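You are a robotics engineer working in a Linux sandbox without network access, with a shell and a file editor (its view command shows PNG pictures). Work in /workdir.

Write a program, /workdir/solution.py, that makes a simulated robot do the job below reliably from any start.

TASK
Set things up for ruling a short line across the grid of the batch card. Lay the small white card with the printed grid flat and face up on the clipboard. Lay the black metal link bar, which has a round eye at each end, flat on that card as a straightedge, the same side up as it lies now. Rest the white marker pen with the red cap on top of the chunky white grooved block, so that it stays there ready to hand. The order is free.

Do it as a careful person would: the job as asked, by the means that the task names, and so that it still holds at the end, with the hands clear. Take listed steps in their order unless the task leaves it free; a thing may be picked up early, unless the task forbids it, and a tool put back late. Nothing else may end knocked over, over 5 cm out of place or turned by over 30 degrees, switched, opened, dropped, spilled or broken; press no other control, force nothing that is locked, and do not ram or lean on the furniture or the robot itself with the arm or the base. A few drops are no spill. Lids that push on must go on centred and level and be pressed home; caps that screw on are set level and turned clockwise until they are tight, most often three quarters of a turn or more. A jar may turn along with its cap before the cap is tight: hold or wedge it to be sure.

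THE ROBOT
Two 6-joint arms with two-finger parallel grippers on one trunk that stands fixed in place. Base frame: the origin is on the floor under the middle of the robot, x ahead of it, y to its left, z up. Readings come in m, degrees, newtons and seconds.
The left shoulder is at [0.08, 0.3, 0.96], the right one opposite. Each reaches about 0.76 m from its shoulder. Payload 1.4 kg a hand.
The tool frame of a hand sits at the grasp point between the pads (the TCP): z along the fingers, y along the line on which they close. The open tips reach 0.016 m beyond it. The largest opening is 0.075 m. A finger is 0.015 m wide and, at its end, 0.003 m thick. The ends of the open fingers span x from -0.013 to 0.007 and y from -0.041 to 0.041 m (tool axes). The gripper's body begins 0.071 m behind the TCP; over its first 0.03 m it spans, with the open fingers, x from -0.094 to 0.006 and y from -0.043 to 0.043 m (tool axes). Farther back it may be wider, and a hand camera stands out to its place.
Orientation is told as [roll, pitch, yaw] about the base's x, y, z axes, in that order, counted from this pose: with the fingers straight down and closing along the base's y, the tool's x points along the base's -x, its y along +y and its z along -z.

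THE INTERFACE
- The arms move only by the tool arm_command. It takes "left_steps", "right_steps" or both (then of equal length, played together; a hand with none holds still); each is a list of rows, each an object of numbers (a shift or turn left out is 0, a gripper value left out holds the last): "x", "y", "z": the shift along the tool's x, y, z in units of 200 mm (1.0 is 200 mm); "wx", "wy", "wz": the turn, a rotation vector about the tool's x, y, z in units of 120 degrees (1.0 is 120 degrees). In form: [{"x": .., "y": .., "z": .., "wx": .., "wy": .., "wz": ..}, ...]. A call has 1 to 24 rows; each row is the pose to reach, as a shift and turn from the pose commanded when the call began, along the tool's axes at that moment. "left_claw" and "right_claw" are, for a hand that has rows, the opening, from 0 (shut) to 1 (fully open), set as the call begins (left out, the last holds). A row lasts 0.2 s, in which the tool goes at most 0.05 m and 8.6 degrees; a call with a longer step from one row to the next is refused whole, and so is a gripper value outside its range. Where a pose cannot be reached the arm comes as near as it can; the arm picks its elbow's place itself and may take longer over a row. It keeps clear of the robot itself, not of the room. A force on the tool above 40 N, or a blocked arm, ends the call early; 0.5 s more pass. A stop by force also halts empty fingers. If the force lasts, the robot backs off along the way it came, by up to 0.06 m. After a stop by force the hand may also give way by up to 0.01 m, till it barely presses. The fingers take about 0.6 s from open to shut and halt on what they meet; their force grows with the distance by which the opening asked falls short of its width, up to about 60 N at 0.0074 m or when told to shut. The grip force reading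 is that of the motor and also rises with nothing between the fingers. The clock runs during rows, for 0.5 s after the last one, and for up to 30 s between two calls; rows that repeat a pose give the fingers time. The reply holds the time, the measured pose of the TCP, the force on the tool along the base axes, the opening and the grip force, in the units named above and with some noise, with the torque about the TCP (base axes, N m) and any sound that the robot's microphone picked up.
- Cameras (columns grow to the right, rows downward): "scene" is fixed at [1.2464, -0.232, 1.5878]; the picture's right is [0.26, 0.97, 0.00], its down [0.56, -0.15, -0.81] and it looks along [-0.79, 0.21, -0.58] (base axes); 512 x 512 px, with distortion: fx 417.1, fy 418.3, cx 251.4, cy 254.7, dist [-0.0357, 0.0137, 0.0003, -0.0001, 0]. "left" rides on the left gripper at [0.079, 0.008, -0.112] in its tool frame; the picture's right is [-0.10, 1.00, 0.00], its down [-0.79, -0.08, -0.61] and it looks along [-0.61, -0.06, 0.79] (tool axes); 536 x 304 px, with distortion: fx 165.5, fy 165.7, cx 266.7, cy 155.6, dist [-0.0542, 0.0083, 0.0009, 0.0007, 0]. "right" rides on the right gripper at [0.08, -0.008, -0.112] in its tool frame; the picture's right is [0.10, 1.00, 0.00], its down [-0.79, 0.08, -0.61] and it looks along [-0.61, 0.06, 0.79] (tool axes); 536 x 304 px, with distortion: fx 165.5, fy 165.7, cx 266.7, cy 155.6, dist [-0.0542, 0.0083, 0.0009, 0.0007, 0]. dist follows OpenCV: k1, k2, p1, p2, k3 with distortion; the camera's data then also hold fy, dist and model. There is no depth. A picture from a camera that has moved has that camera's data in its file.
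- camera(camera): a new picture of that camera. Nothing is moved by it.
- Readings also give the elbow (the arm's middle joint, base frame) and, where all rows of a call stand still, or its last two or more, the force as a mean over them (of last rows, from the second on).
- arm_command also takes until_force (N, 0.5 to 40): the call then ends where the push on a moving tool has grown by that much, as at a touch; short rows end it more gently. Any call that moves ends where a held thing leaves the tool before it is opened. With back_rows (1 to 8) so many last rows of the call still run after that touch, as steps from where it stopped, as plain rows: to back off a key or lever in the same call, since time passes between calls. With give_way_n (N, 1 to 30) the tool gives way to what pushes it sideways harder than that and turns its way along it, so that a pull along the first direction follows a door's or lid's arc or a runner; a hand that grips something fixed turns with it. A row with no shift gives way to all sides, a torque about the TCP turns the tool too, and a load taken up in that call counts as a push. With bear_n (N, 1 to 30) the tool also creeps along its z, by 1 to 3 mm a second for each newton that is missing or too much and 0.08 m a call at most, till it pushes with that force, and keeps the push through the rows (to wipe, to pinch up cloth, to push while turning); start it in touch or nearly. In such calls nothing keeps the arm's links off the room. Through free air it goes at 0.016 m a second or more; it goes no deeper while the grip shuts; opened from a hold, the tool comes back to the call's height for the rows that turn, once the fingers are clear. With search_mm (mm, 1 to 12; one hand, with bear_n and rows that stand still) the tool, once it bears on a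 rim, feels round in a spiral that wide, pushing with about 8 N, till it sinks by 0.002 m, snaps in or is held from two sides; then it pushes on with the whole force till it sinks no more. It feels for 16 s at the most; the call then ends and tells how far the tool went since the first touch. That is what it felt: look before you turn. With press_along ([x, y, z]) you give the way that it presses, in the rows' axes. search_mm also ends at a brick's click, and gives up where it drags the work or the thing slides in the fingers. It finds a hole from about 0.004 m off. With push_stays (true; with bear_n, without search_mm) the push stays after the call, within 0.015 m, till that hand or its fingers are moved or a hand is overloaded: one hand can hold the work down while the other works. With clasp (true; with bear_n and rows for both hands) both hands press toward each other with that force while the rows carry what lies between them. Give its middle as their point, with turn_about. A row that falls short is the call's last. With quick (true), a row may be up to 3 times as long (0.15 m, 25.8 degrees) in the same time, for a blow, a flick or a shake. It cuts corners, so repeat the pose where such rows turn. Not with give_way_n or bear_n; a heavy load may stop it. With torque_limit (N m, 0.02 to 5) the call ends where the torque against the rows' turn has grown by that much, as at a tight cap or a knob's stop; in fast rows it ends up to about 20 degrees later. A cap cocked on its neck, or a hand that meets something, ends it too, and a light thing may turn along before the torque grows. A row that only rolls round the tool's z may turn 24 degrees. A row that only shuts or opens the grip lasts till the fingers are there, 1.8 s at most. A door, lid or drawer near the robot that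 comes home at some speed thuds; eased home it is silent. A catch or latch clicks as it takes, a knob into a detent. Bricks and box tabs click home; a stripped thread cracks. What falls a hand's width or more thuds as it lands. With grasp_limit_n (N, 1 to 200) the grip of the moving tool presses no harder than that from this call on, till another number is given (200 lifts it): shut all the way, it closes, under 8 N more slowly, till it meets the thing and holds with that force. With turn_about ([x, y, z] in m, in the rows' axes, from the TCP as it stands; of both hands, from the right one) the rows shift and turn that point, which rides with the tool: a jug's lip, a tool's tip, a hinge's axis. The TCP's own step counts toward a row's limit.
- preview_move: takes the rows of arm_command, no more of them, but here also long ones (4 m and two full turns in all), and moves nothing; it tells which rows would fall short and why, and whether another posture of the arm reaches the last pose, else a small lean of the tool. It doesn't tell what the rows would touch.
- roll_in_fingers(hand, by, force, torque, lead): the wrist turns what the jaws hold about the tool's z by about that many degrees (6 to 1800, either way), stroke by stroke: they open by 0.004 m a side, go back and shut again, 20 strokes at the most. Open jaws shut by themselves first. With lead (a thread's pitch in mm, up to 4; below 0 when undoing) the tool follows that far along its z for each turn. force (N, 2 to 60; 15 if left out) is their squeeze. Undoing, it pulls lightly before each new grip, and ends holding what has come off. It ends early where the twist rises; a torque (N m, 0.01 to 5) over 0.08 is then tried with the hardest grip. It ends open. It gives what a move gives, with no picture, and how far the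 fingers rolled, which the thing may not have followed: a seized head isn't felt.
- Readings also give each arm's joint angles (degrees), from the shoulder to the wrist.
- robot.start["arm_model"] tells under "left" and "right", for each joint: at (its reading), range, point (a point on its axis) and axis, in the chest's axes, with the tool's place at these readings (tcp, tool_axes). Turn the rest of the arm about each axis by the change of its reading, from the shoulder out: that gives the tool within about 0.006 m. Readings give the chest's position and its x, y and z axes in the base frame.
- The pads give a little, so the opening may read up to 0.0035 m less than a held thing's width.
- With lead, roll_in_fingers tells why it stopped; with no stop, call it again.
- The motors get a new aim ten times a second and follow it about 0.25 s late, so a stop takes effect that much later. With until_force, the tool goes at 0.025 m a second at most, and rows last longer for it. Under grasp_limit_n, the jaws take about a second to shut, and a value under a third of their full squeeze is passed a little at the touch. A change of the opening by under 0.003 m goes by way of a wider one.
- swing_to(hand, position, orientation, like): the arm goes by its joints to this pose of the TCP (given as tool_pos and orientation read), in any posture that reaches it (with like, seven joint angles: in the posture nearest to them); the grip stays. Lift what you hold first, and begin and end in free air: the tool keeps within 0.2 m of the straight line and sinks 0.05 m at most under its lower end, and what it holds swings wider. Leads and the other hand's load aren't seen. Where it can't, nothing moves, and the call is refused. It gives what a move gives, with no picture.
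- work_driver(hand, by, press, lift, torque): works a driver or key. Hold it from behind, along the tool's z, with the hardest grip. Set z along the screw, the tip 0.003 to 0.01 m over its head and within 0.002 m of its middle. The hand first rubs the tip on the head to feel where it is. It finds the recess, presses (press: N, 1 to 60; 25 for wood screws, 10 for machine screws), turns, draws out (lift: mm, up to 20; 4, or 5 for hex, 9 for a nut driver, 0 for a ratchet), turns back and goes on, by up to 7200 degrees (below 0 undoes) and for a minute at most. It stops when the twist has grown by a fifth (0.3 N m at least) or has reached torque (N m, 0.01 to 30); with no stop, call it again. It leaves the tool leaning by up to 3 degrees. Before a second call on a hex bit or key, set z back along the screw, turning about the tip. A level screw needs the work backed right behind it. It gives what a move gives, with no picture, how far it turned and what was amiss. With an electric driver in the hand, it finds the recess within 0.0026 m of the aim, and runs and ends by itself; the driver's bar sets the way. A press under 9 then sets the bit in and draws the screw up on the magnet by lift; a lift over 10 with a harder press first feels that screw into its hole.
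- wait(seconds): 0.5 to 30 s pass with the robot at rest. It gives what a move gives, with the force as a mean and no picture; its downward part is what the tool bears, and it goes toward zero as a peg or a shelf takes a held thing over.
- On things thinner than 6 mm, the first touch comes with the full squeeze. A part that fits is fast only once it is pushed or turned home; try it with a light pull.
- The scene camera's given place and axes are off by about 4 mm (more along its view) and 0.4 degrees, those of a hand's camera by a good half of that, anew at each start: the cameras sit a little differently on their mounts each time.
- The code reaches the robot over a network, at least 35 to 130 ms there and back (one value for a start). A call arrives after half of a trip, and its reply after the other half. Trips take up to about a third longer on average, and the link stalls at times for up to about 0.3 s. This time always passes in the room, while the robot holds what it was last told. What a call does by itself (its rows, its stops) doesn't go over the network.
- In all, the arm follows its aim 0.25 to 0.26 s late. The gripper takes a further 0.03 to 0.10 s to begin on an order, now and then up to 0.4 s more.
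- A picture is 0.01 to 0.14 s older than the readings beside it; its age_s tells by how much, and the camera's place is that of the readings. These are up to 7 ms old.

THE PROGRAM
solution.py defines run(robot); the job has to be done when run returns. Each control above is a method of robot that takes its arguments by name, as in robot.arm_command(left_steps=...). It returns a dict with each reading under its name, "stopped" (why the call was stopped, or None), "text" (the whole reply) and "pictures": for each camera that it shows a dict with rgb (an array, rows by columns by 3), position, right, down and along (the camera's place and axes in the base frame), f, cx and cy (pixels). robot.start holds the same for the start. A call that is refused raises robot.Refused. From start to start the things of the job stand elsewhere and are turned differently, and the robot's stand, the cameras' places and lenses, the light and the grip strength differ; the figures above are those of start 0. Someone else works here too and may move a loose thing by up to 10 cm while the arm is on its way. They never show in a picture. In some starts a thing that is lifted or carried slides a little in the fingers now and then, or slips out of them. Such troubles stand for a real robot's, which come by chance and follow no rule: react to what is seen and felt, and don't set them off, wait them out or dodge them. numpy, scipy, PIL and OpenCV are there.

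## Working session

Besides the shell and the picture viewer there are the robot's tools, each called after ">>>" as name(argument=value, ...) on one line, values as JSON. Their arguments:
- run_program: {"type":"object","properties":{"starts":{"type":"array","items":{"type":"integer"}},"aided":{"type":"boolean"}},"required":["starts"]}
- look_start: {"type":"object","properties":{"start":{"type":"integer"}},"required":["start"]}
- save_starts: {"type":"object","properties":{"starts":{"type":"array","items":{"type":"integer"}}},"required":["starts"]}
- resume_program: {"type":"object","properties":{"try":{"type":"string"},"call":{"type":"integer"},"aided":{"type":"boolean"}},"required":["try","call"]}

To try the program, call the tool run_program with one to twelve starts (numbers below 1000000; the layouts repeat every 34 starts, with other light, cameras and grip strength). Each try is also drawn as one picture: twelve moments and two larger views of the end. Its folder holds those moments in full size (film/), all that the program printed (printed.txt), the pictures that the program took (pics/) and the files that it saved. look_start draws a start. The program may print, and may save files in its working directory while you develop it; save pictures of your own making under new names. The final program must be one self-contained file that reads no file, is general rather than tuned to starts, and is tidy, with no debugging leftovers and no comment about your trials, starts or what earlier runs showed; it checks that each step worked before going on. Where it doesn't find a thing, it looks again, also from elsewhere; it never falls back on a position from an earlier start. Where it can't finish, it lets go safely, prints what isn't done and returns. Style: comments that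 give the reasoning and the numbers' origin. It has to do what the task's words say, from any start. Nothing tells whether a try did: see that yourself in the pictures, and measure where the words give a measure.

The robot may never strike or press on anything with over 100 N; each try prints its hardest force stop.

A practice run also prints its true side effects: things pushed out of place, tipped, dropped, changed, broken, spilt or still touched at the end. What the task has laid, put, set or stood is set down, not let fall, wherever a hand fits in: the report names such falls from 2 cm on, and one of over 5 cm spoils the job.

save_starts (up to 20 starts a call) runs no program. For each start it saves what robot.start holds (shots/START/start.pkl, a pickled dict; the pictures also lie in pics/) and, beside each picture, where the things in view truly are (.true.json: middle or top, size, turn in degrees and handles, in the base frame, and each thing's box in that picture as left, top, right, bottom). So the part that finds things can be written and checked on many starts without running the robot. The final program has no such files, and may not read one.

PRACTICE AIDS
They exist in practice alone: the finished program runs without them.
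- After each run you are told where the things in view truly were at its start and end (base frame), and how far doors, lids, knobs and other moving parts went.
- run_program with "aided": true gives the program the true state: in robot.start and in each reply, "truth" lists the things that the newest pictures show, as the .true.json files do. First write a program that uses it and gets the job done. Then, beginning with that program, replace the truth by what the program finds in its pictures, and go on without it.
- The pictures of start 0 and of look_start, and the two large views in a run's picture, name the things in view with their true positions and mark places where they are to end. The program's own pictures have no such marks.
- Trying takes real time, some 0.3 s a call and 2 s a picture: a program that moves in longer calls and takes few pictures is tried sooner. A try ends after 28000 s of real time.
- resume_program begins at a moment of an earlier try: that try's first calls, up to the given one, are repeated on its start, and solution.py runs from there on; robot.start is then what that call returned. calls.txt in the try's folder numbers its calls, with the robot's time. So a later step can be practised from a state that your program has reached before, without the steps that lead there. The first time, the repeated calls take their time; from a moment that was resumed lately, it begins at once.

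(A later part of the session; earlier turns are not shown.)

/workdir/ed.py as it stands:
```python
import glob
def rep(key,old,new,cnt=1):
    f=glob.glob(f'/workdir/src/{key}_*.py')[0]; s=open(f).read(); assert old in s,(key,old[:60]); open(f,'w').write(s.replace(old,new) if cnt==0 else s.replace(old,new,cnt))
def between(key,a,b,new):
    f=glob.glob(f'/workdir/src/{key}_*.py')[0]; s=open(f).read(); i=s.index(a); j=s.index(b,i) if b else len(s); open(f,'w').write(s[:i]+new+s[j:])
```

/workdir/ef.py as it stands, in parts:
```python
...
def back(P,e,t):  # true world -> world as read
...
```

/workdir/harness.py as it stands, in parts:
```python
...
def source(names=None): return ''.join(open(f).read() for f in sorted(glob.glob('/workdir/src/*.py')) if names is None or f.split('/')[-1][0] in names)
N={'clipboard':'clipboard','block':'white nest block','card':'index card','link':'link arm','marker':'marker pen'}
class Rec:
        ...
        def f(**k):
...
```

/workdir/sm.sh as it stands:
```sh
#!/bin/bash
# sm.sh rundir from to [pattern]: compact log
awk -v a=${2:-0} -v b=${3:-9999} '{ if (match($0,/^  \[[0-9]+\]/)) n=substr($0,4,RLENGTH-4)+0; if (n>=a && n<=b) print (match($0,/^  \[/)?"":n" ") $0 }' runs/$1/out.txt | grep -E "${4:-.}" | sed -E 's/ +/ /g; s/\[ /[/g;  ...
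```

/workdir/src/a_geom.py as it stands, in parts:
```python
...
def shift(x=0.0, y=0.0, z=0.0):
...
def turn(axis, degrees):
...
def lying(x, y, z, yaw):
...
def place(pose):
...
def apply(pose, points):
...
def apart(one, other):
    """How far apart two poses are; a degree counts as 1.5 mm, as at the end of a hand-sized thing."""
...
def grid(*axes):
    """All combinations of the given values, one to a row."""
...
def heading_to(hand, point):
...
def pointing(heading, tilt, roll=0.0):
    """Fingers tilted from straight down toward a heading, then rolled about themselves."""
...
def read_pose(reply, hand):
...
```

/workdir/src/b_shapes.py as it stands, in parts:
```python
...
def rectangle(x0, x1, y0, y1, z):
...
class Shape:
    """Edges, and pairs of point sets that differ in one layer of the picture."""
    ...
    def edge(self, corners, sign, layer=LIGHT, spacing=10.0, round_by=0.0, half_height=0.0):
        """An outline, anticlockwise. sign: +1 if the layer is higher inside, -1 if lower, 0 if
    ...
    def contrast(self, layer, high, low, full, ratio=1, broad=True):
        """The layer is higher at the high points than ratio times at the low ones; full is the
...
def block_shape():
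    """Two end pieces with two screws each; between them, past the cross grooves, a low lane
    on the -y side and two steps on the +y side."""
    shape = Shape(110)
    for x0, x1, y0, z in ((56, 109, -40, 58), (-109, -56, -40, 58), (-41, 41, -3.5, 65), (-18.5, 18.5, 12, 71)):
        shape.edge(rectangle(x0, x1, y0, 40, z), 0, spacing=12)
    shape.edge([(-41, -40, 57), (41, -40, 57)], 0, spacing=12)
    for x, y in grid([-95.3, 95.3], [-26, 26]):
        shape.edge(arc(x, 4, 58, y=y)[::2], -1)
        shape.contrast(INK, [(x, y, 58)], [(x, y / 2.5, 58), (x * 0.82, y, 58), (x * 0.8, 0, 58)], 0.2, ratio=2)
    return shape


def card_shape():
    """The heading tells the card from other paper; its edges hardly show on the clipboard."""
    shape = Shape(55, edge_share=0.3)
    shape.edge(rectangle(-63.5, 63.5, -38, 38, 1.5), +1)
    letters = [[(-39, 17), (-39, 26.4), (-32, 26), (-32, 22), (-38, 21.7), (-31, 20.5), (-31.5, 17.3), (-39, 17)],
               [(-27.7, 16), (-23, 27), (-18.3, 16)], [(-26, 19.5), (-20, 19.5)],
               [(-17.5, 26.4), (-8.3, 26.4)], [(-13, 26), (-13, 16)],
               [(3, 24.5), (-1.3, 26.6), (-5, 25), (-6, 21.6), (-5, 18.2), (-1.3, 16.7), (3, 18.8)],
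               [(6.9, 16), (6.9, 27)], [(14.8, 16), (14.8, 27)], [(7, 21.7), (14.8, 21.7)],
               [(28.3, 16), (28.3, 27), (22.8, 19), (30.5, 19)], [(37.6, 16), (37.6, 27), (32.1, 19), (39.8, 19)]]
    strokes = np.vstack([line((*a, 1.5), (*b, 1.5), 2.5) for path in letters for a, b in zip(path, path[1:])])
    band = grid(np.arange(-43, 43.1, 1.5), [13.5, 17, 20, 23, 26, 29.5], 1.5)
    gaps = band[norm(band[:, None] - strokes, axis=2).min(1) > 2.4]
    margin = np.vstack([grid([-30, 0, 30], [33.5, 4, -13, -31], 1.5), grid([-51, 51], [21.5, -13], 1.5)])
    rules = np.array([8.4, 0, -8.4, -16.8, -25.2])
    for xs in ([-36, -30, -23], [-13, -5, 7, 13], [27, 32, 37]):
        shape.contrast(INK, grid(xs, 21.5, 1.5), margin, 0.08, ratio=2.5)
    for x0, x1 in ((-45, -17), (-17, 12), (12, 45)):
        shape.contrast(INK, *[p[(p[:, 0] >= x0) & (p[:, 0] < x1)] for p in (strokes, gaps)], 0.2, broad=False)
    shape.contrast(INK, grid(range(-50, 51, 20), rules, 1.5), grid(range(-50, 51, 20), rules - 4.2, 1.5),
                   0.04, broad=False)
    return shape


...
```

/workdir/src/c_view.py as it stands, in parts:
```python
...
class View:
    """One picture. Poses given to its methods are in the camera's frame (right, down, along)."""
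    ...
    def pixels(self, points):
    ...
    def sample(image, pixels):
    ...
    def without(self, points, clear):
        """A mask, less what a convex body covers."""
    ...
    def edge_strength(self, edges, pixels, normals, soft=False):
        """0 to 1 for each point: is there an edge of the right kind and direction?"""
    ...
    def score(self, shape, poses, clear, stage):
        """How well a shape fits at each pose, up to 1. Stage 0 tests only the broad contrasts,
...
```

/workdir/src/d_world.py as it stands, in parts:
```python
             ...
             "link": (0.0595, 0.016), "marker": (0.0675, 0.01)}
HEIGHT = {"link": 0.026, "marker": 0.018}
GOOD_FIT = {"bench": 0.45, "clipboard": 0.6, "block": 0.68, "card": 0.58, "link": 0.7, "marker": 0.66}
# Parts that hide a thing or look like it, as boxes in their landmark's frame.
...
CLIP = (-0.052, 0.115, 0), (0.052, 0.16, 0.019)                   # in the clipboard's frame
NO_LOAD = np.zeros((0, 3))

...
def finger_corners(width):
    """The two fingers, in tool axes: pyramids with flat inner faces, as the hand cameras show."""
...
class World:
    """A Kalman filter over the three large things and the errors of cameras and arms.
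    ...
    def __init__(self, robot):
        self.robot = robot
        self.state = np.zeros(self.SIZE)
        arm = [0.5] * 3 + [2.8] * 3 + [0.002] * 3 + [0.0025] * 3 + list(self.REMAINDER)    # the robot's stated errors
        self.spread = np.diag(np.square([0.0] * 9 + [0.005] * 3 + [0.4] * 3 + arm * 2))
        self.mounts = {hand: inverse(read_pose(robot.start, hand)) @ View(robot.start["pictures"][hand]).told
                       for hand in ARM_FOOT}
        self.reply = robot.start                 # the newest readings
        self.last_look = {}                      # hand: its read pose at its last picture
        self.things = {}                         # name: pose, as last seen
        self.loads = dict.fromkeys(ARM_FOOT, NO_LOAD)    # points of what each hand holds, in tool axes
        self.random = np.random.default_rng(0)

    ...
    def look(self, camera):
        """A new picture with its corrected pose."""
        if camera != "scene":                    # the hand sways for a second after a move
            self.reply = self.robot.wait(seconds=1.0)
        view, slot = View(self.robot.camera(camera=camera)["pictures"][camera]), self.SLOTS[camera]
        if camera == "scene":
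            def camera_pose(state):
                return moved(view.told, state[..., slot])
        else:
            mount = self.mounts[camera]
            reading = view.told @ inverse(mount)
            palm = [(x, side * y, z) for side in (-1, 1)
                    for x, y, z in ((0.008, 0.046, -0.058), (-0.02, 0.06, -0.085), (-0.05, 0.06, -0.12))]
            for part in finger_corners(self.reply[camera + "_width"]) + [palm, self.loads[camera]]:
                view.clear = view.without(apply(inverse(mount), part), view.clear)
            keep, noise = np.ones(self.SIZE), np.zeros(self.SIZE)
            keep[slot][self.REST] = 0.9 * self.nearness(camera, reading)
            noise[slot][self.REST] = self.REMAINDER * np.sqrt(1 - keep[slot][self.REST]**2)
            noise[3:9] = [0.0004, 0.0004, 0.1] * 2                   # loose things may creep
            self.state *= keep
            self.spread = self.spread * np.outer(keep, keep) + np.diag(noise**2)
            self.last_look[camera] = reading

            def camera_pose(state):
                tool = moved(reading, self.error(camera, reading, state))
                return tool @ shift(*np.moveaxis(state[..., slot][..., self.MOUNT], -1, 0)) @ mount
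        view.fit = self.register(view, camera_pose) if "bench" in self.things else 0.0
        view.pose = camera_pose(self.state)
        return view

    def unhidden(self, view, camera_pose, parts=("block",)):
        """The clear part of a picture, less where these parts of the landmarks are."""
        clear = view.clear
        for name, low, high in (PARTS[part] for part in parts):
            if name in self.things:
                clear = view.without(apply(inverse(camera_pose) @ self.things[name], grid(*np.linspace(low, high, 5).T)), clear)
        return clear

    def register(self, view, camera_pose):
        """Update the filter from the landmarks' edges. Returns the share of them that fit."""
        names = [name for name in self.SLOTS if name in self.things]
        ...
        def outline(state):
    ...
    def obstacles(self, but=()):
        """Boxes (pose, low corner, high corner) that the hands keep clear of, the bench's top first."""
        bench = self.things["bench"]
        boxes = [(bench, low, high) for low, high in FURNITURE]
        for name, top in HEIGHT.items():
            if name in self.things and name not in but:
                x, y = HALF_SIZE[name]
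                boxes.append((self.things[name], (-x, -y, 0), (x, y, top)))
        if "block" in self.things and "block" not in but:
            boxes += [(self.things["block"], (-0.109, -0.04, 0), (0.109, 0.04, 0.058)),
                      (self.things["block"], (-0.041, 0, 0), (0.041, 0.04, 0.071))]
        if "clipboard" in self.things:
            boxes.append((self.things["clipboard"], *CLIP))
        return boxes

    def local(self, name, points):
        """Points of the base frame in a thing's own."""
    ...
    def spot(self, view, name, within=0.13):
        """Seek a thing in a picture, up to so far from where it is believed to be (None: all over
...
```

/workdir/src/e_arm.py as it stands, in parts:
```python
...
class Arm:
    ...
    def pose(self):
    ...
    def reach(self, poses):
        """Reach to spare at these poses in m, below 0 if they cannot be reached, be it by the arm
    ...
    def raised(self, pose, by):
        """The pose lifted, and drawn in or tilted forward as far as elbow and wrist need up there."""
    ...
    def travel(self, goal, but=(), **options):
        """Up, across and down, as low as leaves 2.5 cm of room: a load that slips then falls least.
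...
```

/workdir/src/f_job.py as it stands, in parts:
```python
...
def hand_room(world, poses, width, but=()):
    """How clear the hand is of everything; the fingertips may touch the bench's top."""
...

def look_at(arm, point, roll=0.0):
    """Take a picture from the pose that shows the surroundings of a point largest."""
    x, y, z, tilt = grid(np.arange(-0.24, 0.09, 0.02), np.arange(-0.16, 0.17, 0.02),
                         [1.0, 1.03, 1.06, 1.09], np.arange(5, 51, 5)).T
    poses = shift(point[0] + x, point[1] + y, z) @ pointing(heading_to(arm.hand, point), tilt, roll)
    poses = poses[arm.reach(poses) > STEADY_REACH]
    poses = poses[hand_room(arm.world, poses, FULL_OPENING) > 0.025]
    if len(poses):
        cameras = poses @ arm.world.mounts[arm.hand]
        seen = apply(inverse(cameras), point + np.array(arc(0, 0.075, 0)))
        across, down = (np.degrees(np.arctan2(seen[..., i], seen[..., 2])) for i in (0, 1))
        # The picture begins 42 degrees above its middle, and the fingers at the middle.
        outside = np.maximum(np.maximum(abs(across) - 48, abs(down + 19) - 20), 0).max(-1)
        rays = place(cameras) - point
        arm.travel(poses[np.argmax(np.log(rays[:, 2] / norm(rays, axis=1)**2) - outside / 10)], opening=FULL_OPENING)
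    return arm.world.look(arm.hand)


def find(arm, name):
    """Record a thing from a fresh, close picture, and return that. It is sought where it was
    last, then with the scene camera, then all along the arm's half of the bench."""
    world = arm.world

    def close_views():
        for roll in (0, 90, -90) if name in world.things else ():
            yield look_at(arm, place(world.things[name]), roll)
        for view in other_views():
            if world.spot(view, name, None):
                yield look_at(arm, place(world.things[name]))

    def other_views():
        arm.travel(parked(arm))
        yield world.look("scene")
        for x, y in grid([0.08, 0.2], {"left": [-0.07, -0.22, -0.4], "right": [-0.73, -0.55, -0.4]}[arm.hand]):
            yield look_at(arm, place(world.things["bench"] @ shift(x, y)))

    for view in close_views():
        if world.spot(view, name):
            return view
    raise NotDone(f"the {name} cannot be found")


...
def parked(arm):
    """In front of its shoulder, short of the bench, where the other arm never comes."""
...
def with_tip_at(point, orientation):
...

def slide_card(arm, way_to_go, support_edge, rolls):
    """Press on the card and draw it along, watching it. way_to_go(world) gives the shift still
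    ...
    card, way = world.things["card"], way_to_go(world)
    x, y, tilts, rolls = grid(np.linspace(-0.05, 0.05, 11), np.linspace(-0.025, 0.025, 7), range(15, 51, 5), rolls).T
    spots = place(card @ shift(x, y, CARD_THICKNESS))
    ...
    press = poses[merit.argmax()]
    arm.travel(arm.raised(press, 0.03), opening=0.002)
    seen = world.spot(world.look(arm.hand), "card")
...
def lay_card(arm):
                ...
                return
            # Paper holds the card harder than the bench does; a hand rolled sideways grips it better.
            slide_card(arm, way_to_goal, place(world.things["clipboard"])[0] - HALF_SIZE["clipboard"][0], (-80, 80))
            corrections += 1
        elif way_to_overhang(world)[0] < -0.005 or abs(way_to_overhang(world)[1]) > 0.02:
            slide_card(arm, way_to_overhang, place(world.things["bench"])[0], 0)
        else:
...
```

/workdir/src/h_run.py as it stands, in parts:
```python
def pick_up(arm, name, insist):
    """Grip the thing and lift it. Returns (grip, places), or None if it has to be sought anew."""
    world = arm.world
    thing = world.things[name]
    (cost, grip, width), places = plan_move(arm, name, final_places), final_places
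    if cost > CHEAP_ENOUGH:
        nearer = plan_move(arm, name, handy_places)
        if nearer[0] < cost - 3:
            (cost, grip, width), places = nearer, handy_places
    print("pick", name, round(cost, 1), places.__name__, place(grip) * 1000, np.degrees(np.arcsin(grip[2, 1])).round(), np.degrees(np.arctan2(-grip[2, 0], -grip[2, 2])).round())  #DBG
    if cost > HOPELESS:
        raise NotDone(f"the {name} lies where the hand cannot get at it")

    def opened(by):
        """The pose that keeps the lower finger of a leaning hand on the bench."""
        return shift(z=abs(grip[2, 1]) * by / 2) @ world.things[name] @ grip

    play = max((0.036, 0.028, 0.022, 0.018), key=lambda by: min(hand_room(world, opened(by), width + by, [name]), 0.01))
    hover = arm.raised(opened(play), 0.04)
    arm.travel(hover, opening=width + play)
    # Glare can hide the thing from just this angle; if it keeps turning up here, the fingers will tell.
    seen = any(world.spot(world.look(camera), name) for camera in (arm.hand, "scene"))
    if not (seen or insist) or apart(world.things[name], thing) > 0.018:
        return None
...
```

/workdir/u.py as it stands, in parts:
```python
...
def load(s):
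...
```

View /workdir/v/a.png

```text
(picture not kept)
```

```bash
cd /workdir; ./sm.sh 021_start16 0 24 'spot|look '; python3 - <<'EOF'
import pickle
L=pickle.load(open('runs/021_start16/log.pkl','rb'))
print(L[0][2]['pictures']['scene']['position'])
EOF
```

```text
 [1] look scene fit 0.00
1 spot block NO 0.59 [649 117 900] 83 err [63 -101] -99
1 spot clipboard ok 0.83 [589 -3 900] 3 err [3 9] 1
 [4] look scene fit 0.64
4 spot block NO 0.59 [653 117 900] 83 err [67 -101] -99
 [6] look scene fit 0.64
6 spot block NO 0.59 [652 117 900] 84 err [66 -101] -98
 [9] look left fit 0.67
9 spot block NO 0.57 [587 225 900] -178 err [1 6] 0
 [12] look left fit 0.64
12 spot block NO 0.62 [588 225 900] -178 err [2 6] -0
 [15] look left fit 0.64
15 spot block NO 0.56 [620 165 900] -138 err [34 -53] 40
 [18] look left fit 0.61
18 spot block ok 0.73 [660 154 900] 94 err [74 -64] -88
 [21] look left fit 0.41
21 spot block ok 0.64 [669 155 900] 99 err [83 -63] -83
 [22] look scene fit 0.48
22 spot card ok 0.68 [523 -302 900] 79 err [5 5] 1
22 spot link ok 0.88 [542 377 900] 168 err [1 3] 0
22 spot marker ok 0.86 [571 305 900] 1 err [1 5] 1
[0.1137 0.5045 1.744 ]
```

```bash
cd /workdir; cat bench2.py; cat mkds2.py; cat mkds.py; ls -la v/*.pkl | head; K=1.5 W=2 python3 ov.py 021_start16:1,9,12,18
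```

```text
# tight and wide search on views in which the program sought the thing
import os; os.environ['OMP_NUM_THREADS']=os.environ['OPENBLAS_NUM_THREADS']='1'
from harness import *
exec(source('abcd')); cv2.setNumThreads(1)
from multiprocessing import Pool
D=[d for f in sys.argv[1].split(',') for d in pickle.load(open(f'v/{f}.pkl','rb'))]
for n in GOOD_FIT: GOOD_FIT[n]=2
def one(a):
    i,n=a; d=D[i]; v=View(d['pic']); v.pose=d['pose']; v.clear=np.float32(d['clear']); w=World.__new__(World); w.things={k:d['things'][k] for k in('bench','clipboard','block')}
    t=d['T'][N[n]]; z=t['foot_top_z'][0]; P=w.things[n]=lying(*t['centre'][:2],z,t['yaw']) if n not in w.SLOTS else w.things[n]; w.spot(v,n); (s0,p0),(s1,p1)=w.tried
    return d['tag'],s0,(place(inverse(P)@p0)*1e3)[:2]*np.sign(P[0,0]),s1,apart(p1,P)<.03
with Pool(2) as pool:
  for n in sys.argv[2:]:
    seen={}
    for i,d in enumerate(D):
        if N[n] in d['T'] and (n in d.get('finds',[]) or d['cam']=='scene') and d['T'][N[n]].get('tilt',0)<3: seen.setdefault((d['tag'].split('.')[0],*np.round(place(d['pose'])/.03)),i)
    R=pool.map(one,[(i,n) for i in seen.values()]); E=np.array([r[2] for r in R])
    print(n,len(R),'tight',np.percentile([r[1] for r in R],[5,25,50]).round(2).tolist(),'err',E.mean(0),E.std(0),'lowest',[f'{r[0]}:{r[1]:.2f}' for r in sorted(R,key=lambda r:r[1])[:8]])
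    print('   wide missed',[f'{r[0]}:{r[1]:.2f}/{r[3]:.2f}' for r in R if not r[4]][:16],flush=True)
# mkds2.py name rundirs... : all pictures of aided runs with their registered poses
from harness import *
exec(source('abcd'))
D=[]
for r in sys.argv[2:]:
    L=pickle.load(open(f'{r}/log.pkl','rb')); st=L[0][2]; T={t['name']:t for t in st['truth']}
    mounts={h:inverse(read_pose(st,h))@View(st['pictures'][h]).told for h in ARM_FOOT}; last=st
    for i,(n,k,rep) in enumerate(L):
        T.update({t['name']:t for t in rep.get('truth',[])})
        if n=='arm_command': last=rep
        if n=='camera' and 'block' in k['things']:
            c=k['camera']; p=rep['pictures'][c]; v=View(p)
            if c!='scene':
                body=[(x,s*y,z) for s in(-1,1) for x,y,z in((0.008,0.046,-0.058),(-0.02,0.06,-0.085),(-0.05,0.06,-0.12))]
                for part in finger_corners(k['width'])+[body]: v.clear=v.without(apply(inverse(mounts[c]),part),v.clear)
            if abs(wrap(yaw_of(k['things']['block'])-T[N['block']]['yaw']))>10: break
            D.append(dict(tag=f"{r.split('start')[1]}.{i}",cam=c,pic=p,pose=k['pose'],clear=v.clear>0,things=k['things'],T=dict(T),finds=[f[0] for f in k['finds']],width=k['width'],mount=mounts.get(c)))
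pickle.dump(D,open(f'v/{sys.argv[1]}.pkl','wb')); print(len(D))
from harness import *
exec(source('abcd'))
from u import load
class R:
    def camera(s,camera): return s.r
D=[]
def init(d,T):
    r=R(); r.start=r.r=d; w=World(r); o=np.array(T['red tag']['centre'][:2])-[.493,-.095]+[.5,.407]; w.note('bench',lying(*o,.9,0))
    for n in('clipboard','block'): w.note(n,lying(*T[N[n]]['centre'][:2],.9,T[N[n]]['yaw'])@shift(0,-.0075*(n=='clipboard')))
    w.spread[:9,:9]*=.02; return r,w
def add(tag,cam,pic,v,w,T): D.append(dict(tag=tag,cam=cam,pic=pic,pose=v.pose,clear=v.clear>0,things=dict(w.things),T=T))
for s in range(40):
    d,T=load(s); r,w=init(d,T); add(f's{s}','scene',d['pictures']['scene'],w.look('scene'),w,T)
for s in(2,4,11,21):
    L=pickle.load(open(f'runs/005_start{s}/log.pkl','rb')); T={t['name']:t for t in L[0][2]['truth']}; r,w=init(L[0][2],T)
    for i,(n,k,rep) in enumerate(L):
        if n=='camera' and k['camera']!='scene': r.r=rep; add(f'{s}.{i}',k['camera'],rep['pictures'][k['camera']],w.look(k['camera']),w,T)
pickle.dump(D,open('v/ds0.pkl','wb'))
-rw-r--r-- 1 agent agent     51565 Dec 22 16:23 v/calls.pkl
-rw-r--r-- 1 agent agent  96943435 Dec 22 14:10 v/ds0.pkl
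-rw-r--r-- 1 agent agent 296495832 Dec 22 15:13 v/ds1.pkl
-rw-r--r-- 1 agent agent    151997 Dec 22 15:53 v/err.pkl
-rw-r--r-- 1 agent agent       688 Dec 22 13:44 v/g.pkl
-rw-r--r-- 1 agent agent  42445930 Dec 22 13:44 v/res.pkl
-rw-r--r-- 1 agent agent     27054 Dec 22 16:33 v/st_017_start14_72.pkl
-rw-r--r-- 1 agent agent    174669 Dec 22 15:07 v/x.pkl
```

View /workdir/v/a.png

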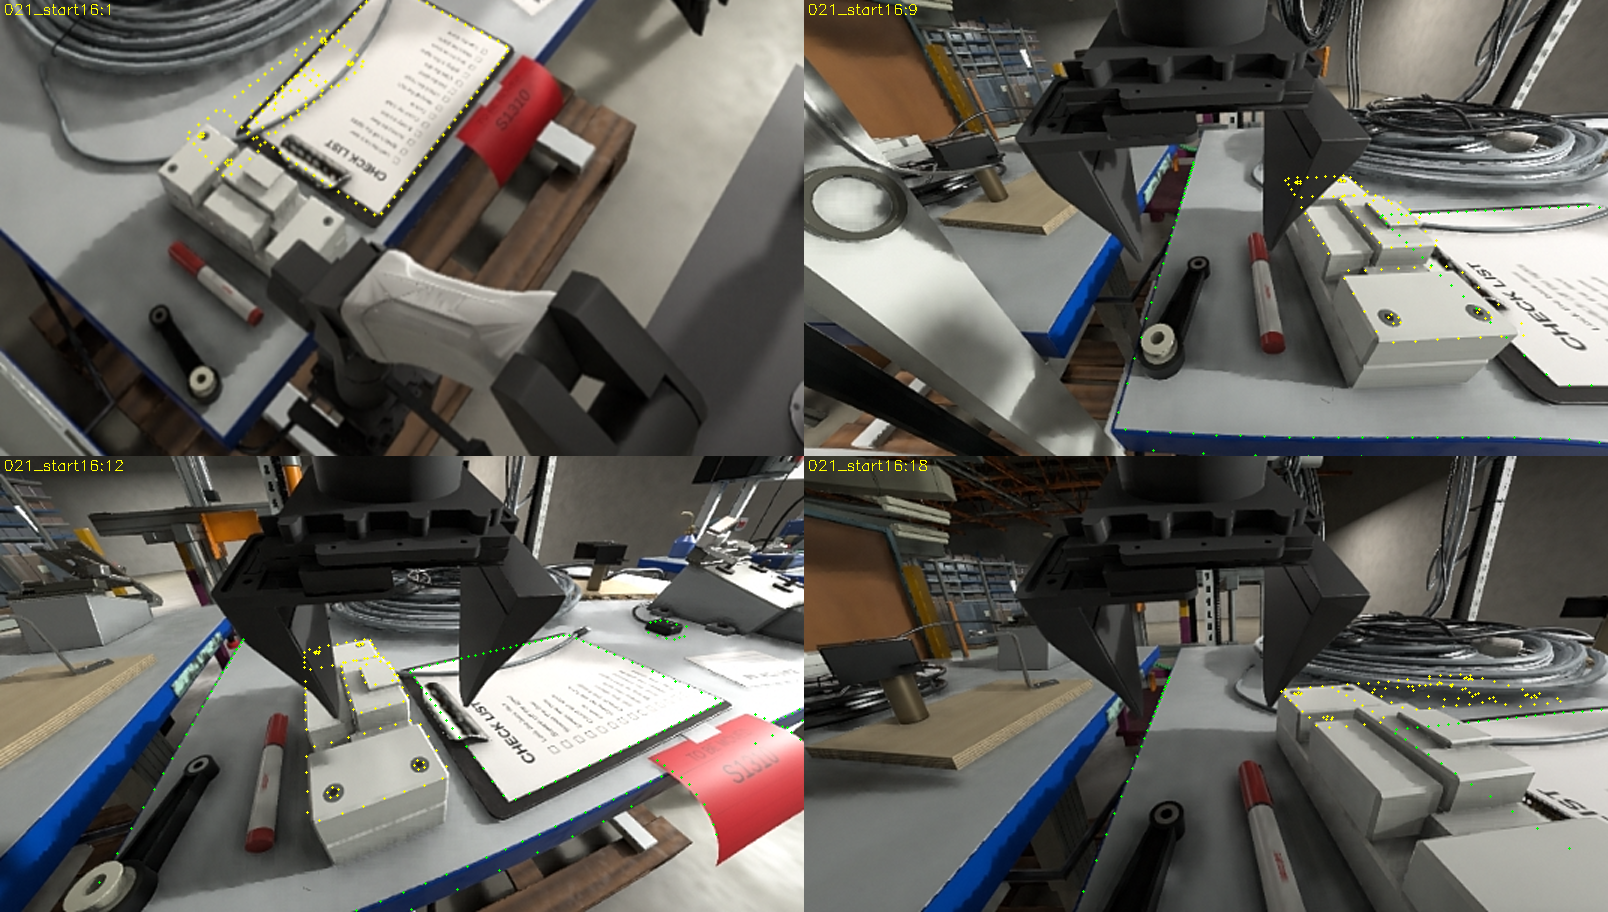

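```bash
cd /workdir; cat > bench3.py <<'EOF'
# landmark: score at the true pose and the best false one
import os; os.environ['OMP_NUM_THREADS']=os.environ['OPENBLAS_NUM_THREADS']='1'
from harness import *
exec(source('abcd')); cv2.setNumThreads(1)
from multiprocessing import Pool
D=pickle.load(open('v/dsb.pkl','rb')); n=sys.argv[1]
GOOD_FIT[n]=2
def one(i):
    d=D[i]; v=View(d['pic']); v.pose=d['pose']; v.clear=np.float32(d['clear']); w=World.__new__(World); w.things={k:d['things'][k] for k in('bench','clipboard','block')}
    P=w.things[n]; w.spot(v,n,0); s0=w.tried[0][0]; del w.things[n]
    if n=='clipboard': del w.things['block']
    w.spot(v,n); got=max(w.tried,key=lambda t:t[0]); ok=apart(got[1],P)<.02
    sc=v.score
    v.score=lambda sh,poses,c,st: sc(sh,poses,c,st)*(norm(place(v.pose@poses-P),axis=-1)>.03)
    w.spot(v,n); f=max(w.tried,key=lambda t:t[0])
    v.score=sc; w.things[n]=P@turn('z',180); w.spot(v,n,0)
    return d['tag'],d['cam']=='scene',s0,f[0],ok,w.tried[0][0]
with Pool(2) as pool: R=pool.map(one,range(len(D)))
for sc in(1,0):
    Q=[r for r in R if r[1]==sc]
    print('scene' if sc else 'hand',len(Q),'true',np.percentile([r[2] for r in Q],[5,25,50]).round(2).tolist(),[f'{r[0]}:{r[2]:.2f}' for r in sorted(Q,key=lambda r:r[2])[:6]])
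    print('   false',np.percentile([r[3] for r in Q],[50,75,95]).round(2).tolist(),[f'{r[0]}:{r[3]:.2f}' for r in sorted(Q,key=lambda r:-r[3])[:6]])
    print('   missed',[f'{r[0]}:{r[2]:.2f}/{r[3]:.2f}/{r[5]:.2f}' for r in Q if not r[4]][:12],'flip margin',np.percentile([r[2]-r[5] for r in Q],[0,5,50]).round(3).tolist())
EOF
cat > mkdsb.py <<'EOF'
from harness import *
exec(source('abcd'))
import subprocess
D=[]
for f in('ds0','ds1'):
    seen=set()
    for d in pickle.load(open(f'v/{f}.pkl','rb')):
        key=(d['tag'].split('.')[0],*np.round(place(d['pose'])/.06))
        if key in seen: continue
        v=View(d['pic']); px=v.outline(SHAPES['block'].edges,inverse(d['pose'])@d['things']['block'])[0]
        if d['cam']=='scene' and f=='ds0' or d['cam']=='left' and v.sample(np.float32(d['clear']),px).mean()>.9 and place(d['pose'])[2]>1.05: D.append(d); seen.add(key)
L=pickle.load(open('runs/021_start16/log.pkl','rb')); st=L[0][2]; mount=inverse(read_pose(st,'left'))@View(st['pictures']['left']).told
for i in(9,12,15,18):
    n,k,rep=L[i]; p=rep['pictures']['left']; v=View(p)
    body=[(x,s*y,z) for s in(-1,1) for x,y,z in((0.008,0.046,-0.058),(-0.02,0.06,-0.085),(-0.05,0.06,-0.12))]
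    for part in finger_corners(k['width'])+[body]: v.clear=v.without(apply(inverse(mount),part),v.clear)
    D.append(dict(tag=f'16.{i}',cam='left',pic=p,pose=k['pose'],clear=v.clear>0,things={**k['things'],'block':lying(.587,.225,.9,-178)}))
pickle.dump(D,open('v/dsb.pkl','wb')); print(len(D))
print(sorted({tuple(np.round(d['pic']['position'],1)) for d in D if d['cam']=='scene'}))
EOF
python3 mkdsb.py | sed 's/np.float64//g; s/(\([-0-9.]*\))/\1/g'; time python3 bench3.py block
```

```text
68
[(0.0, 0.9, 1.8), (0.1, 0.4, 1.8), (0.1, 0.5, 1.7), (0.1, 0.6, 1.7), (0.2, -0.5, 1.8), (0.2, 0.6, 1.7), (0.3, -0.5, 1.8), (0.4, -0.6, 1.6), (0.4, -0.6, 1.8), (0.5, -0.7, 1.6), (0.8, -0.9, 1.8), (0.8, 0.6, 1.7), (0.8, 0.6, 1.8), (0.9, -0.9, 2.0), (0.9, -0.4, 1.8), (0.9, 0.5, 1.7), (1.0, 0.6, 1.5), (1.0, 0.6, 1.6), (1.0, 0.7, 1.5), (1.1, -0.2, 1.8), (1.1, 0.4, 1.7), (1.1, 0.5, 1.5), (1.1, 0.6, 1.6), (1.2, -0.2, 1.6), (1.2, 0.3, 1.5), (1.2, 0.4, 1.5), (1.2, 0.4, 1.6), (1.3, 0.3, 1.5), (1.3, 0.4, 1.5), (1.5, 0.5, 1.6)]
scene 40 true [0.77, 0.8, 0.82] ['s27:0.53', 's16:0.62', 's22:0.78', 's37:0.78', 's33:0.79', 's30:0.79']
   false [0.61, 0.62, 0.63] ['s26:0.63', 's25:0.63', 's13:0.63', 's8:0.63', 's23:0.62', 's35:0.62']
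   missed ['s16:0.62/0.59/0.56', 's27:0.53/0.58/0.53'] flip margin [-0.008, 0.014, 0.052]
hand 28 true [0.53, 0.73, 0.77] ['16.15:0.44', '16.18:0.51', '16.9:0.57', '16.12:0.62', '5.92:0.66', '1.66:0.72']
   false [0.6, 0.62, 0.64] ['16.18:0.73', '2.20:0.65', '16.9:0.64', '8.148:0.63', '0.60:0.63', '2.97:0.62']
   missed ['16.9:0.57/0.64/0.53', '16.15:0.44/0.61/0.42', '16.18:0.51/0.73/0.49'] flip margin [0.013, 0.021, 0.048]
real	2m7.236s
user	3m45.750s
sys	0m0.588s
```

```bash
cd /workdir; cat > t.py <<'EOF'
from harness import *
exec(source('abcd'))
np.set_printoptions(precision=2)
D=pickle.load(open('v/dsb.pkl','rb')); V=[]
for d in D:
    v=View(d['pic']); V.append((v,inverse(d['pose'])@d['things']['block'],d['cam']=='scene'))
def es(a,b):
    s=Shape(1); s.edge([a,b],0,spacing=6)
    r=np.array([[v.edge_strength(s.edges,*v.outline(s.edges,P@turn('z',f))).mean() for f in(0,180)] for v,P,sc in V]); sc=np.array([x[2] for x in V])
    return np.r_[r[sc].mean(0),r[~sc].mean(0)]
for y in(-16,-14,-12,-10,-8): print('lane y',y,es((-41,y,57),(41,y,57)))
for x in(-43,-41,-39,39,41,43): print('lane x',x,es((x,-38,57),(x,-14,57)))
def val(layer,pts):
    r=np.array([[v.sample(v.layers[layer],v.pixels(apply(P@turn('z',f),np.array(pts)/1000))).mean()-(layer==0)*v.sample(v.layers[0],v.pixels(apply(P,grid([-78,78,-66,66],[-28,0,28],58)/1000))).mean() for f in(0,180)] for v,P,sc in V])
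    return np.percentile(r[:,0],[5,25,50,75,95]),np.percentile(r[:,0]-r[:,1],[5,25,50,75,95])
for y in(-12,-10,-8,-6): print('groove ink',y,*val(INK,grid(range(-30,31,10),y,57)))
for y in(-10,-8,-6): print('groove light',y,*val(LIGHT,grid(range(-30,31,10),y,57)))
for x in(-48,48): print('cross light',x,*val(LIGHT,grid(x,[-30,-15,0,15,30],57)))
for x in(-48,48): print('cross ink',x,*val(INK,grid(x,[-30,-15,0,15,30],57)))
print('tops ink',*val(INK,grid([-78,78,-66,66],[-28,0,28],58)))
print('lane ink',*val(INK,grid([-30,-10,10,30],[-26],57)))
print('step ink',*val(INK,grid([-8,8],[26],71)))
EOF
python3 t.py
```

```text
lane y -16 [0.13 0.09 0.21 0.15]
lane y -14 [0.14 0.1  0.22 0.16]
lane y -12 [0.21 0.13 0.23 0.16]
lane y -10 [0.36 0.15 0.35 0.18]
lane y -8 [0.39 0.18 0.5  0.19]
lane x -43 [0.13 0.4  0.18 0.17]
lane x -41 [0.25 0.46 0.27 0.17]
lane x -39 [0.48 0.5  0.33 0.22]
lane x 39 [0.57 0.26 0.58 0.28]
lane x 41 [0.37 0.33 0.49 0.29]
lane x 43 [0.27 0.38 0.37 0.3 ]
groove ink -12 [0.01 0.02 0.03 0.06 0.21] [-0.14 -0.06 -0.01  0.01  0.19]
groove ink -10 [0.01 0.03 0.05 0.08 0.19] [-0.1  -0.02  0.01  0.05  0.17]
groove ink -8 [0.01 0.06 0.14 0.17 0.24] [-0.05  0.    0.09  0.13  0.18]
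groove ink -6 [0.01 0.05 0.16 0.31 0.58] [-0.02  0.02  0.12  0.25  0.56]
groove light -10 [-0.53 -0.05 -0.02 -0.    0.13] [-0.27 -0.08 -0.01  0.02  0.22]
groove light -8 [-0.49 -0.17 -0.1  -0.01  0.08] [-0.39 -0.19 -0.11 -0.01  0.08]
groove light -6 [-0.86 -0.31 -0.13 -0.02  0.05] [-0.74 -0.29 -0.15 -0.01  0.04]
cross light -48 [-0.74 -0.6  -0.47 -0.39 -0.17] [-0.42 -0.18  0.03  0.26  0.42]
cross light 48 [-0.79 -0.67 -0.53 -0.33 -0.16] [-0.42 -0.26 -0.03  0.18  0.42]
cross ink -48 [0.04 0.24 0.38 0.51 0.64] [-0.29 -0.14  0.02  0.13  0.37]
cross ink 48 [0.06 0.22 0.36 0.53 0.64] [-0.37 -0.13 -0.02  0.14  0.29]
tops ink [0.   0.   0.   0.01 0.02] [-0.  0.  0.  0.  0.]
lane ink [0.   0.   0.   0.03 0.1 ] [-0.11 -0.07 -0.04 -0.    0.07]
step ink [0.   0.   0.   0.   0.01] [-0.15 -0.02 -0.    0.    0.01]
```

```bash
cd /workdir; cat > e.py <<'EOF'
from ed import *
between('b','''    shape = Shape(110)
''','def card_shape','''    shape = Shape(110)
    for face in ((56, 109, -40, 40, 58), (-109, -56, -40, 40, 58), (-39, 39, -40, -8, 57),
                 (-41, 41, -3.5, 40, 65), (-18.5, 18.5, 12, 40, 71)):
        shape.edge(rectangle(*face), 0, spacing=12)
    for end in (-1, 1):
        top = np.vstack([grid([end * 66, end * 80], [-27, 0, 27], 58), grid(end * 95, [-10, 10], 58)])
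        shape.contrast(LIGHT, top, grid(end * 48, [-30, -15, 0, 15, 30], 57), 0.15)
        for y in (-26, 26):
            shape.edge(arc(end * 95.3, 4, 58, y=y)[::2], -1)
            shape.contrast(INK, [(end * 95.3, y, 58)], top[top[:, 1] * y >= 0], 0.2, ratio=4)
    return shape


''')
EOF
python3 e.py; time python3 bench3.py block
```

```text
scene 40 true [0.75, 0.78, 0.81] ['s27:0.52', 's16:0.65', 's22:0.76', 's10:0.77', 's33:0.77', 's30:0.77']
   false [0.49, 0.51, 0.56] ['s33:0.57', 's8:0.56', 's19:0.56', 's17:0.55', 's23:0.55', 's24:0.55']
   missed ['s2:0.80/0.46/0.80'] flip margin [-0.001, 0.006, 0.051]
hand 28 true [0.57, 0.68, 0.75] ['16.15:0.46', '16.18:0.56', '16.12:0.59', '16.9:0.59', '5.92:0.63', '6.120:0.67']
   false [0.45, 0.47, 0.5] ['2.11:0.52', '2.20:0.51', '8.148:0.50', '4.84:0.50', '5.92:0.49', '16.15:0.49']
   missed ['16.15:0.46/0.49/0.44'] flip margin [0.016, 0.027, 0.053]
real	3m49.894s
user	7m2.654s
sys	0m0.795s
```

```bash
cd /workdir; cat > sl.py <<'EOF'
from harness import *
import re
exec(source('a'))
R=[]
for r in sys.argv[1:]:
    idx=[int(m.group(1)) for m in re.finditer(r'^  \[(\d+)\] \d+s \S*slide_card n',open(r+'/out.txt').read(),re.M)]
    if not idx: continue
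    L=pickle.load(open(r+'/log.pkl','rb')); last=None
    for i,(n,k,rep) in enumerate(L):
        if n=='camera': continue
        if i in idx:
            a,b=read_pose(last,'right'),read_pose(rep,'right'); c=[{t['name']:t for t in x['truth']}.get('index card') for x in(last,rep)]
            if c[0] and c[1]:
                d=place(b-a)[:2]; e=np.subtract(c[1]['centre'],c[0]['centre'])[:2]
                if norm(d)>.012: R.append((round(np.degrees(np.arccos(-a[2,2]))),round(np.degrees(np.arcsin(a[2,1]))),round(e@d/(d@d),2),round(norm(d)*1000),'clip' if c[0]['centre'][2]>.904 else '',r.split('start')[1]))
        last=rep
print('; '.join(' '.join(map(str,x)) for x in sorted(R)))
EOF
python3 sl.py runs/016_* runs/017_* runs/021_* | sed 's/  */ /g'
```

```text
20 0 0.93 22 3; 21 0 0.96 21 3; 24 0 0.84 26 16; 27 -1 0.75 19 9; 28 0 0.93 23 16; 29 0 0.75 31 17; 30 -1 0.73 19 9; 30 1 0.68 13 8; 31 1 0.62 13 8; 32 0 0.81 39 17; 33 0 0.8 31 11; 34 0 0.69 22 8; 34 1 0.84 24 8; 35 0 0.77 21 11; 35 4 0.84 32 13; 36 1 0.88 35 10; 37 -1 0.73 37 2; 37 1 0.75 27 7; 37 4 0.8 46 13; 37 4 0.86 16 13; 38 -36 0.83 15 clip 19; 38 1 0.86 45 10; 39 -3 0.68 12 15; 39 -2 0.67 36 12; 39 -1 0.66 39 2; 39 -1 0.74 14 2; 39 1 0.83 20 7; 40 -2 0.69 39 12; 40 -2 0.77 13 12; 40 3 0.7 25 19; 41 -3 0.84 18 15; 42 1 0.85 35 8; 42 3 0.75 25 19; 43 1 0.74 27 7; 44 1 0.87 23 7; 45 -2 0.04 19 clip 14; 45 -2 0.09 15 clip 14; 45 1 0.89 43 8; 45 3 0.07 31 19; 46 -2 0.0 17 clip 14; 46 -2 0.0 18 clip 14; 46 -2 0.0 21 clip 14; 46 -2 0.0 22 clip 14; 46 -2 0.0 22 clip 14; 46 -2 0.03 21 clip 14; 46 -2 0.03 21 clip 14; 46 -2 0.06 26 clip 14; 46 -2 0.07 21 clip 14; 46 -2 0.08 17 clip 14; 46 -2 0.1 28 clip 14; 46 -2 0.11 19 clip 14; 46 -2 0.12 23 clip 14; 46 -2 0.13 22 clip 14; 46 -2 0.13 22 clip 14; 46 -2 0.13 22 clip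 14; 46 -2 0.17 21 clip 14; 46 3 0.03 30 19; 46 3 0.06 31 19; 46 3 0.08 29 19; 46 3 0.09 36 19; 47 -2 0.0 19 clip 14; 47 -2 0.06 23 clip 14; 47 -2 0.08 18 clip 14; 47 3 0.01 45 19; 47 3 0.02 45 19; 47 3 0.03 44 19; 47 3 0.04 44 19; 47 3 0.04 45 19; 48 1 0.0 45 20; 48 1 0.02 44 20; 48 1 0.02 44 20; 48 1 0.03 40 7; 49 1 0.07 38 7; 50 -3 0.02 24 15; 51 -3 0.02 32 15; 51 -2 0.17 34 15; 51 3 0.03 38 19; 52 -2 0.06 22 clip 14; 52 -2 0.07 20 clip 14; 52 -2 0.08 18 clip 14; 52 1 0.0 15 clip 10; 52 1 0.02 41 20; 52 1 0.04 21 clip 10; 52 1 0.13 21 clip 10; 52 2 0.05 40 20; 54 -3 0.0 30 15; 55 -3 0.05 27 15; 55 -3 0.05 30 15; 56 -3 0.0 36 15; 56 -3 0.04 36 15; 56 -3 0.04 39 15
```

```bash
cd /workdir; cat > e.py <<'EOF'
from ed import *
rep('f','def slide_card(arm, way_to_go, support_edge, rolls):','def slide_card(arm, way_to_go, support_edge):')
between('f','    x, y, tilts, rolls = grid(','    arm.travel(arm.raised(press','''    press = plan_press(arm, way, support_edge)
''')
rep('f','def slide_card(','''def plan_press(arm, way, support_edge):
    """The pose in which the shut fingers best press on the card to draw it by this shift."""
    world, card = arm.world, arm.world.things["card"]
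    # From 45 degrees of tilt on, the finger rides on its smooth back edge instead of its pad,
    # unless the hand is rolled sideways. Pressing adds up to 6 degrees.
    x, y, swerve, tilt, roll = np.vstack([
        grid(np.linspace(-0.05, 0.05, 11), np.linspace(-0.025, 0.025, 7), range(-40, 41, 20), tilts, rolls)
        for tilts, rolls in ((range(15, 36, 5), 0), (range(20, 46, 5), [-85, 85]))]).T
    spots = place(card @ shift(x, y, CARD_THICKNESS))
    poses = with_tip_at(spots, pointing(heading_to(arm.hand, place(card)) + swerve, tilt, roll))
    stroke = np.stack([poses, shift(*way) @ poses])
    # The finger creeps ahead on the card by about a third of the way, so it starts at the back.
    on_card = HALF_SIZE["card"] - abs(world.local("card", [spots, spots + (*way / 3, 0)])[..., :2])
    merit = (np.minimum(spots[:, 0] + min(1.4 * way[0], 0) - support_edge, 0.045)
             + np.minimum(on_card.min((0, 2)), 0.025) / 2
             + 5 * np.minimum(arm.reach(stroke).min(0), STEADY_REACH)
             + 3 * np.minimum(hand_room(world, stroke, 0).min(0), 0.012)
             - (tilt + abs(swerve) + abs(roll)) / 1e4)
    print("press", swerve[merit.argmax()], tilt[merit.argmax()], roll[merit.argmax()], merit.max().round(3))  #DBG
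    return poses[merit.argmax()]


def slide_card(''')
rep('f','''            # Paper holds the card harder than the bench does; a hand rolled sideways grips it better.
''','')
rep('f','HALF_SIZE["clipboard"][0], (-80, 80))','HALF_SIZE["clipboard"][0])')
rep('f','place(world.things["bench"])[0], 0)','place(world.things["bench"])[0])')
rep('d','"block": 0.68','"block": 0.64')
rep('d','HEIGHT = {"link"','HEIGHT = {"block": 0.058, "link"')
between('d','''        if "block" in self.things and "block" not in but:''','''        if "clipboard" in self.things:''','''        if "block" in self.things and "block" not in but:
            boxes.append((self.things["block"], *BLOCK_STEPS))
''')
rep('d','NO_LOAD = np','BLOCK_STEPS = (-0.041, 0, 0), (0.041, 0.04, 0.071)                # in the block\'s\nNO_LOAD = np')
rep('d','''        view.pose = camera_pose(self.state)
        return view
''','''        view.pose = camera_pose(self.state)
        if "block" in self.things:
            self.check_block_side(view)
        return view

    def check_block_side(self, view):
        """The block looks much the same end for end, so all pictures vote on where its lane is."""
        both = self.things["block"] @ turn("z", [0, 180])
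        self.lane_votes += View.score(view, SHAPES["block"], inverse(view.pose) @ both, view.clear, 2) @ (1, -1)
        if self.lane_votes < 0:
            self.state[self.SLOTS["block"]][2] += 180
            self.things["block"], self.lane_votes = both[1], -self.lane_votes
'''.replace('View.score(view, ','view.score('))
rep('d','''        self.random = np''','''        self.lane_votes = 0.0
        self.random = np''')
rep('f','''def look_at(arm, point, roll=0.0):
    """Take a picture from the pose that shows the surroundings of a point largest."""
''','''def look_at(arm, point, roll=0.0, radius=0.075):
    """Take a picture from the pose that shows a circle round a point largest."""
''')
rep('f','np.array(arc(0, 0.075, 0))','np.array(arc(0, radius, 0))')
between('f','''    world = arm.world

    def close_views():''','''    for view in close_views''','''    world = arm.world

    def look(pose, roll=0.0):
        if name in world.SLOTS:                  # the large things need a wider view
            return look_at(arm, place(pose) + (0, 0, 0.04), roll, 0.13)
        return look_at(arm, place(pose), roll)

    def close_views():
        for roll in (0, 90, -90) if name in world.things else ():
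            yield look(world.things[name], roll)
        for view in other_views():
            if world.spot(view, name, None):
                yield look(world.things[name])

    def other_views():
        arm.travel(parked(arm))
        yield world.look("scene")
        for x, y in grid([0.1, 0.2], {"left": [-0.07, -0.22, -0.4], "right": [-0.73, -0.55, -0.4]}[arm.hand]):
            yield look(world.things["bench"] @ shift(x, y))

''')
EOF
python3 e.py; python3 -c "
import harness; exec(harness.source())"
```

```text
(no output)
```

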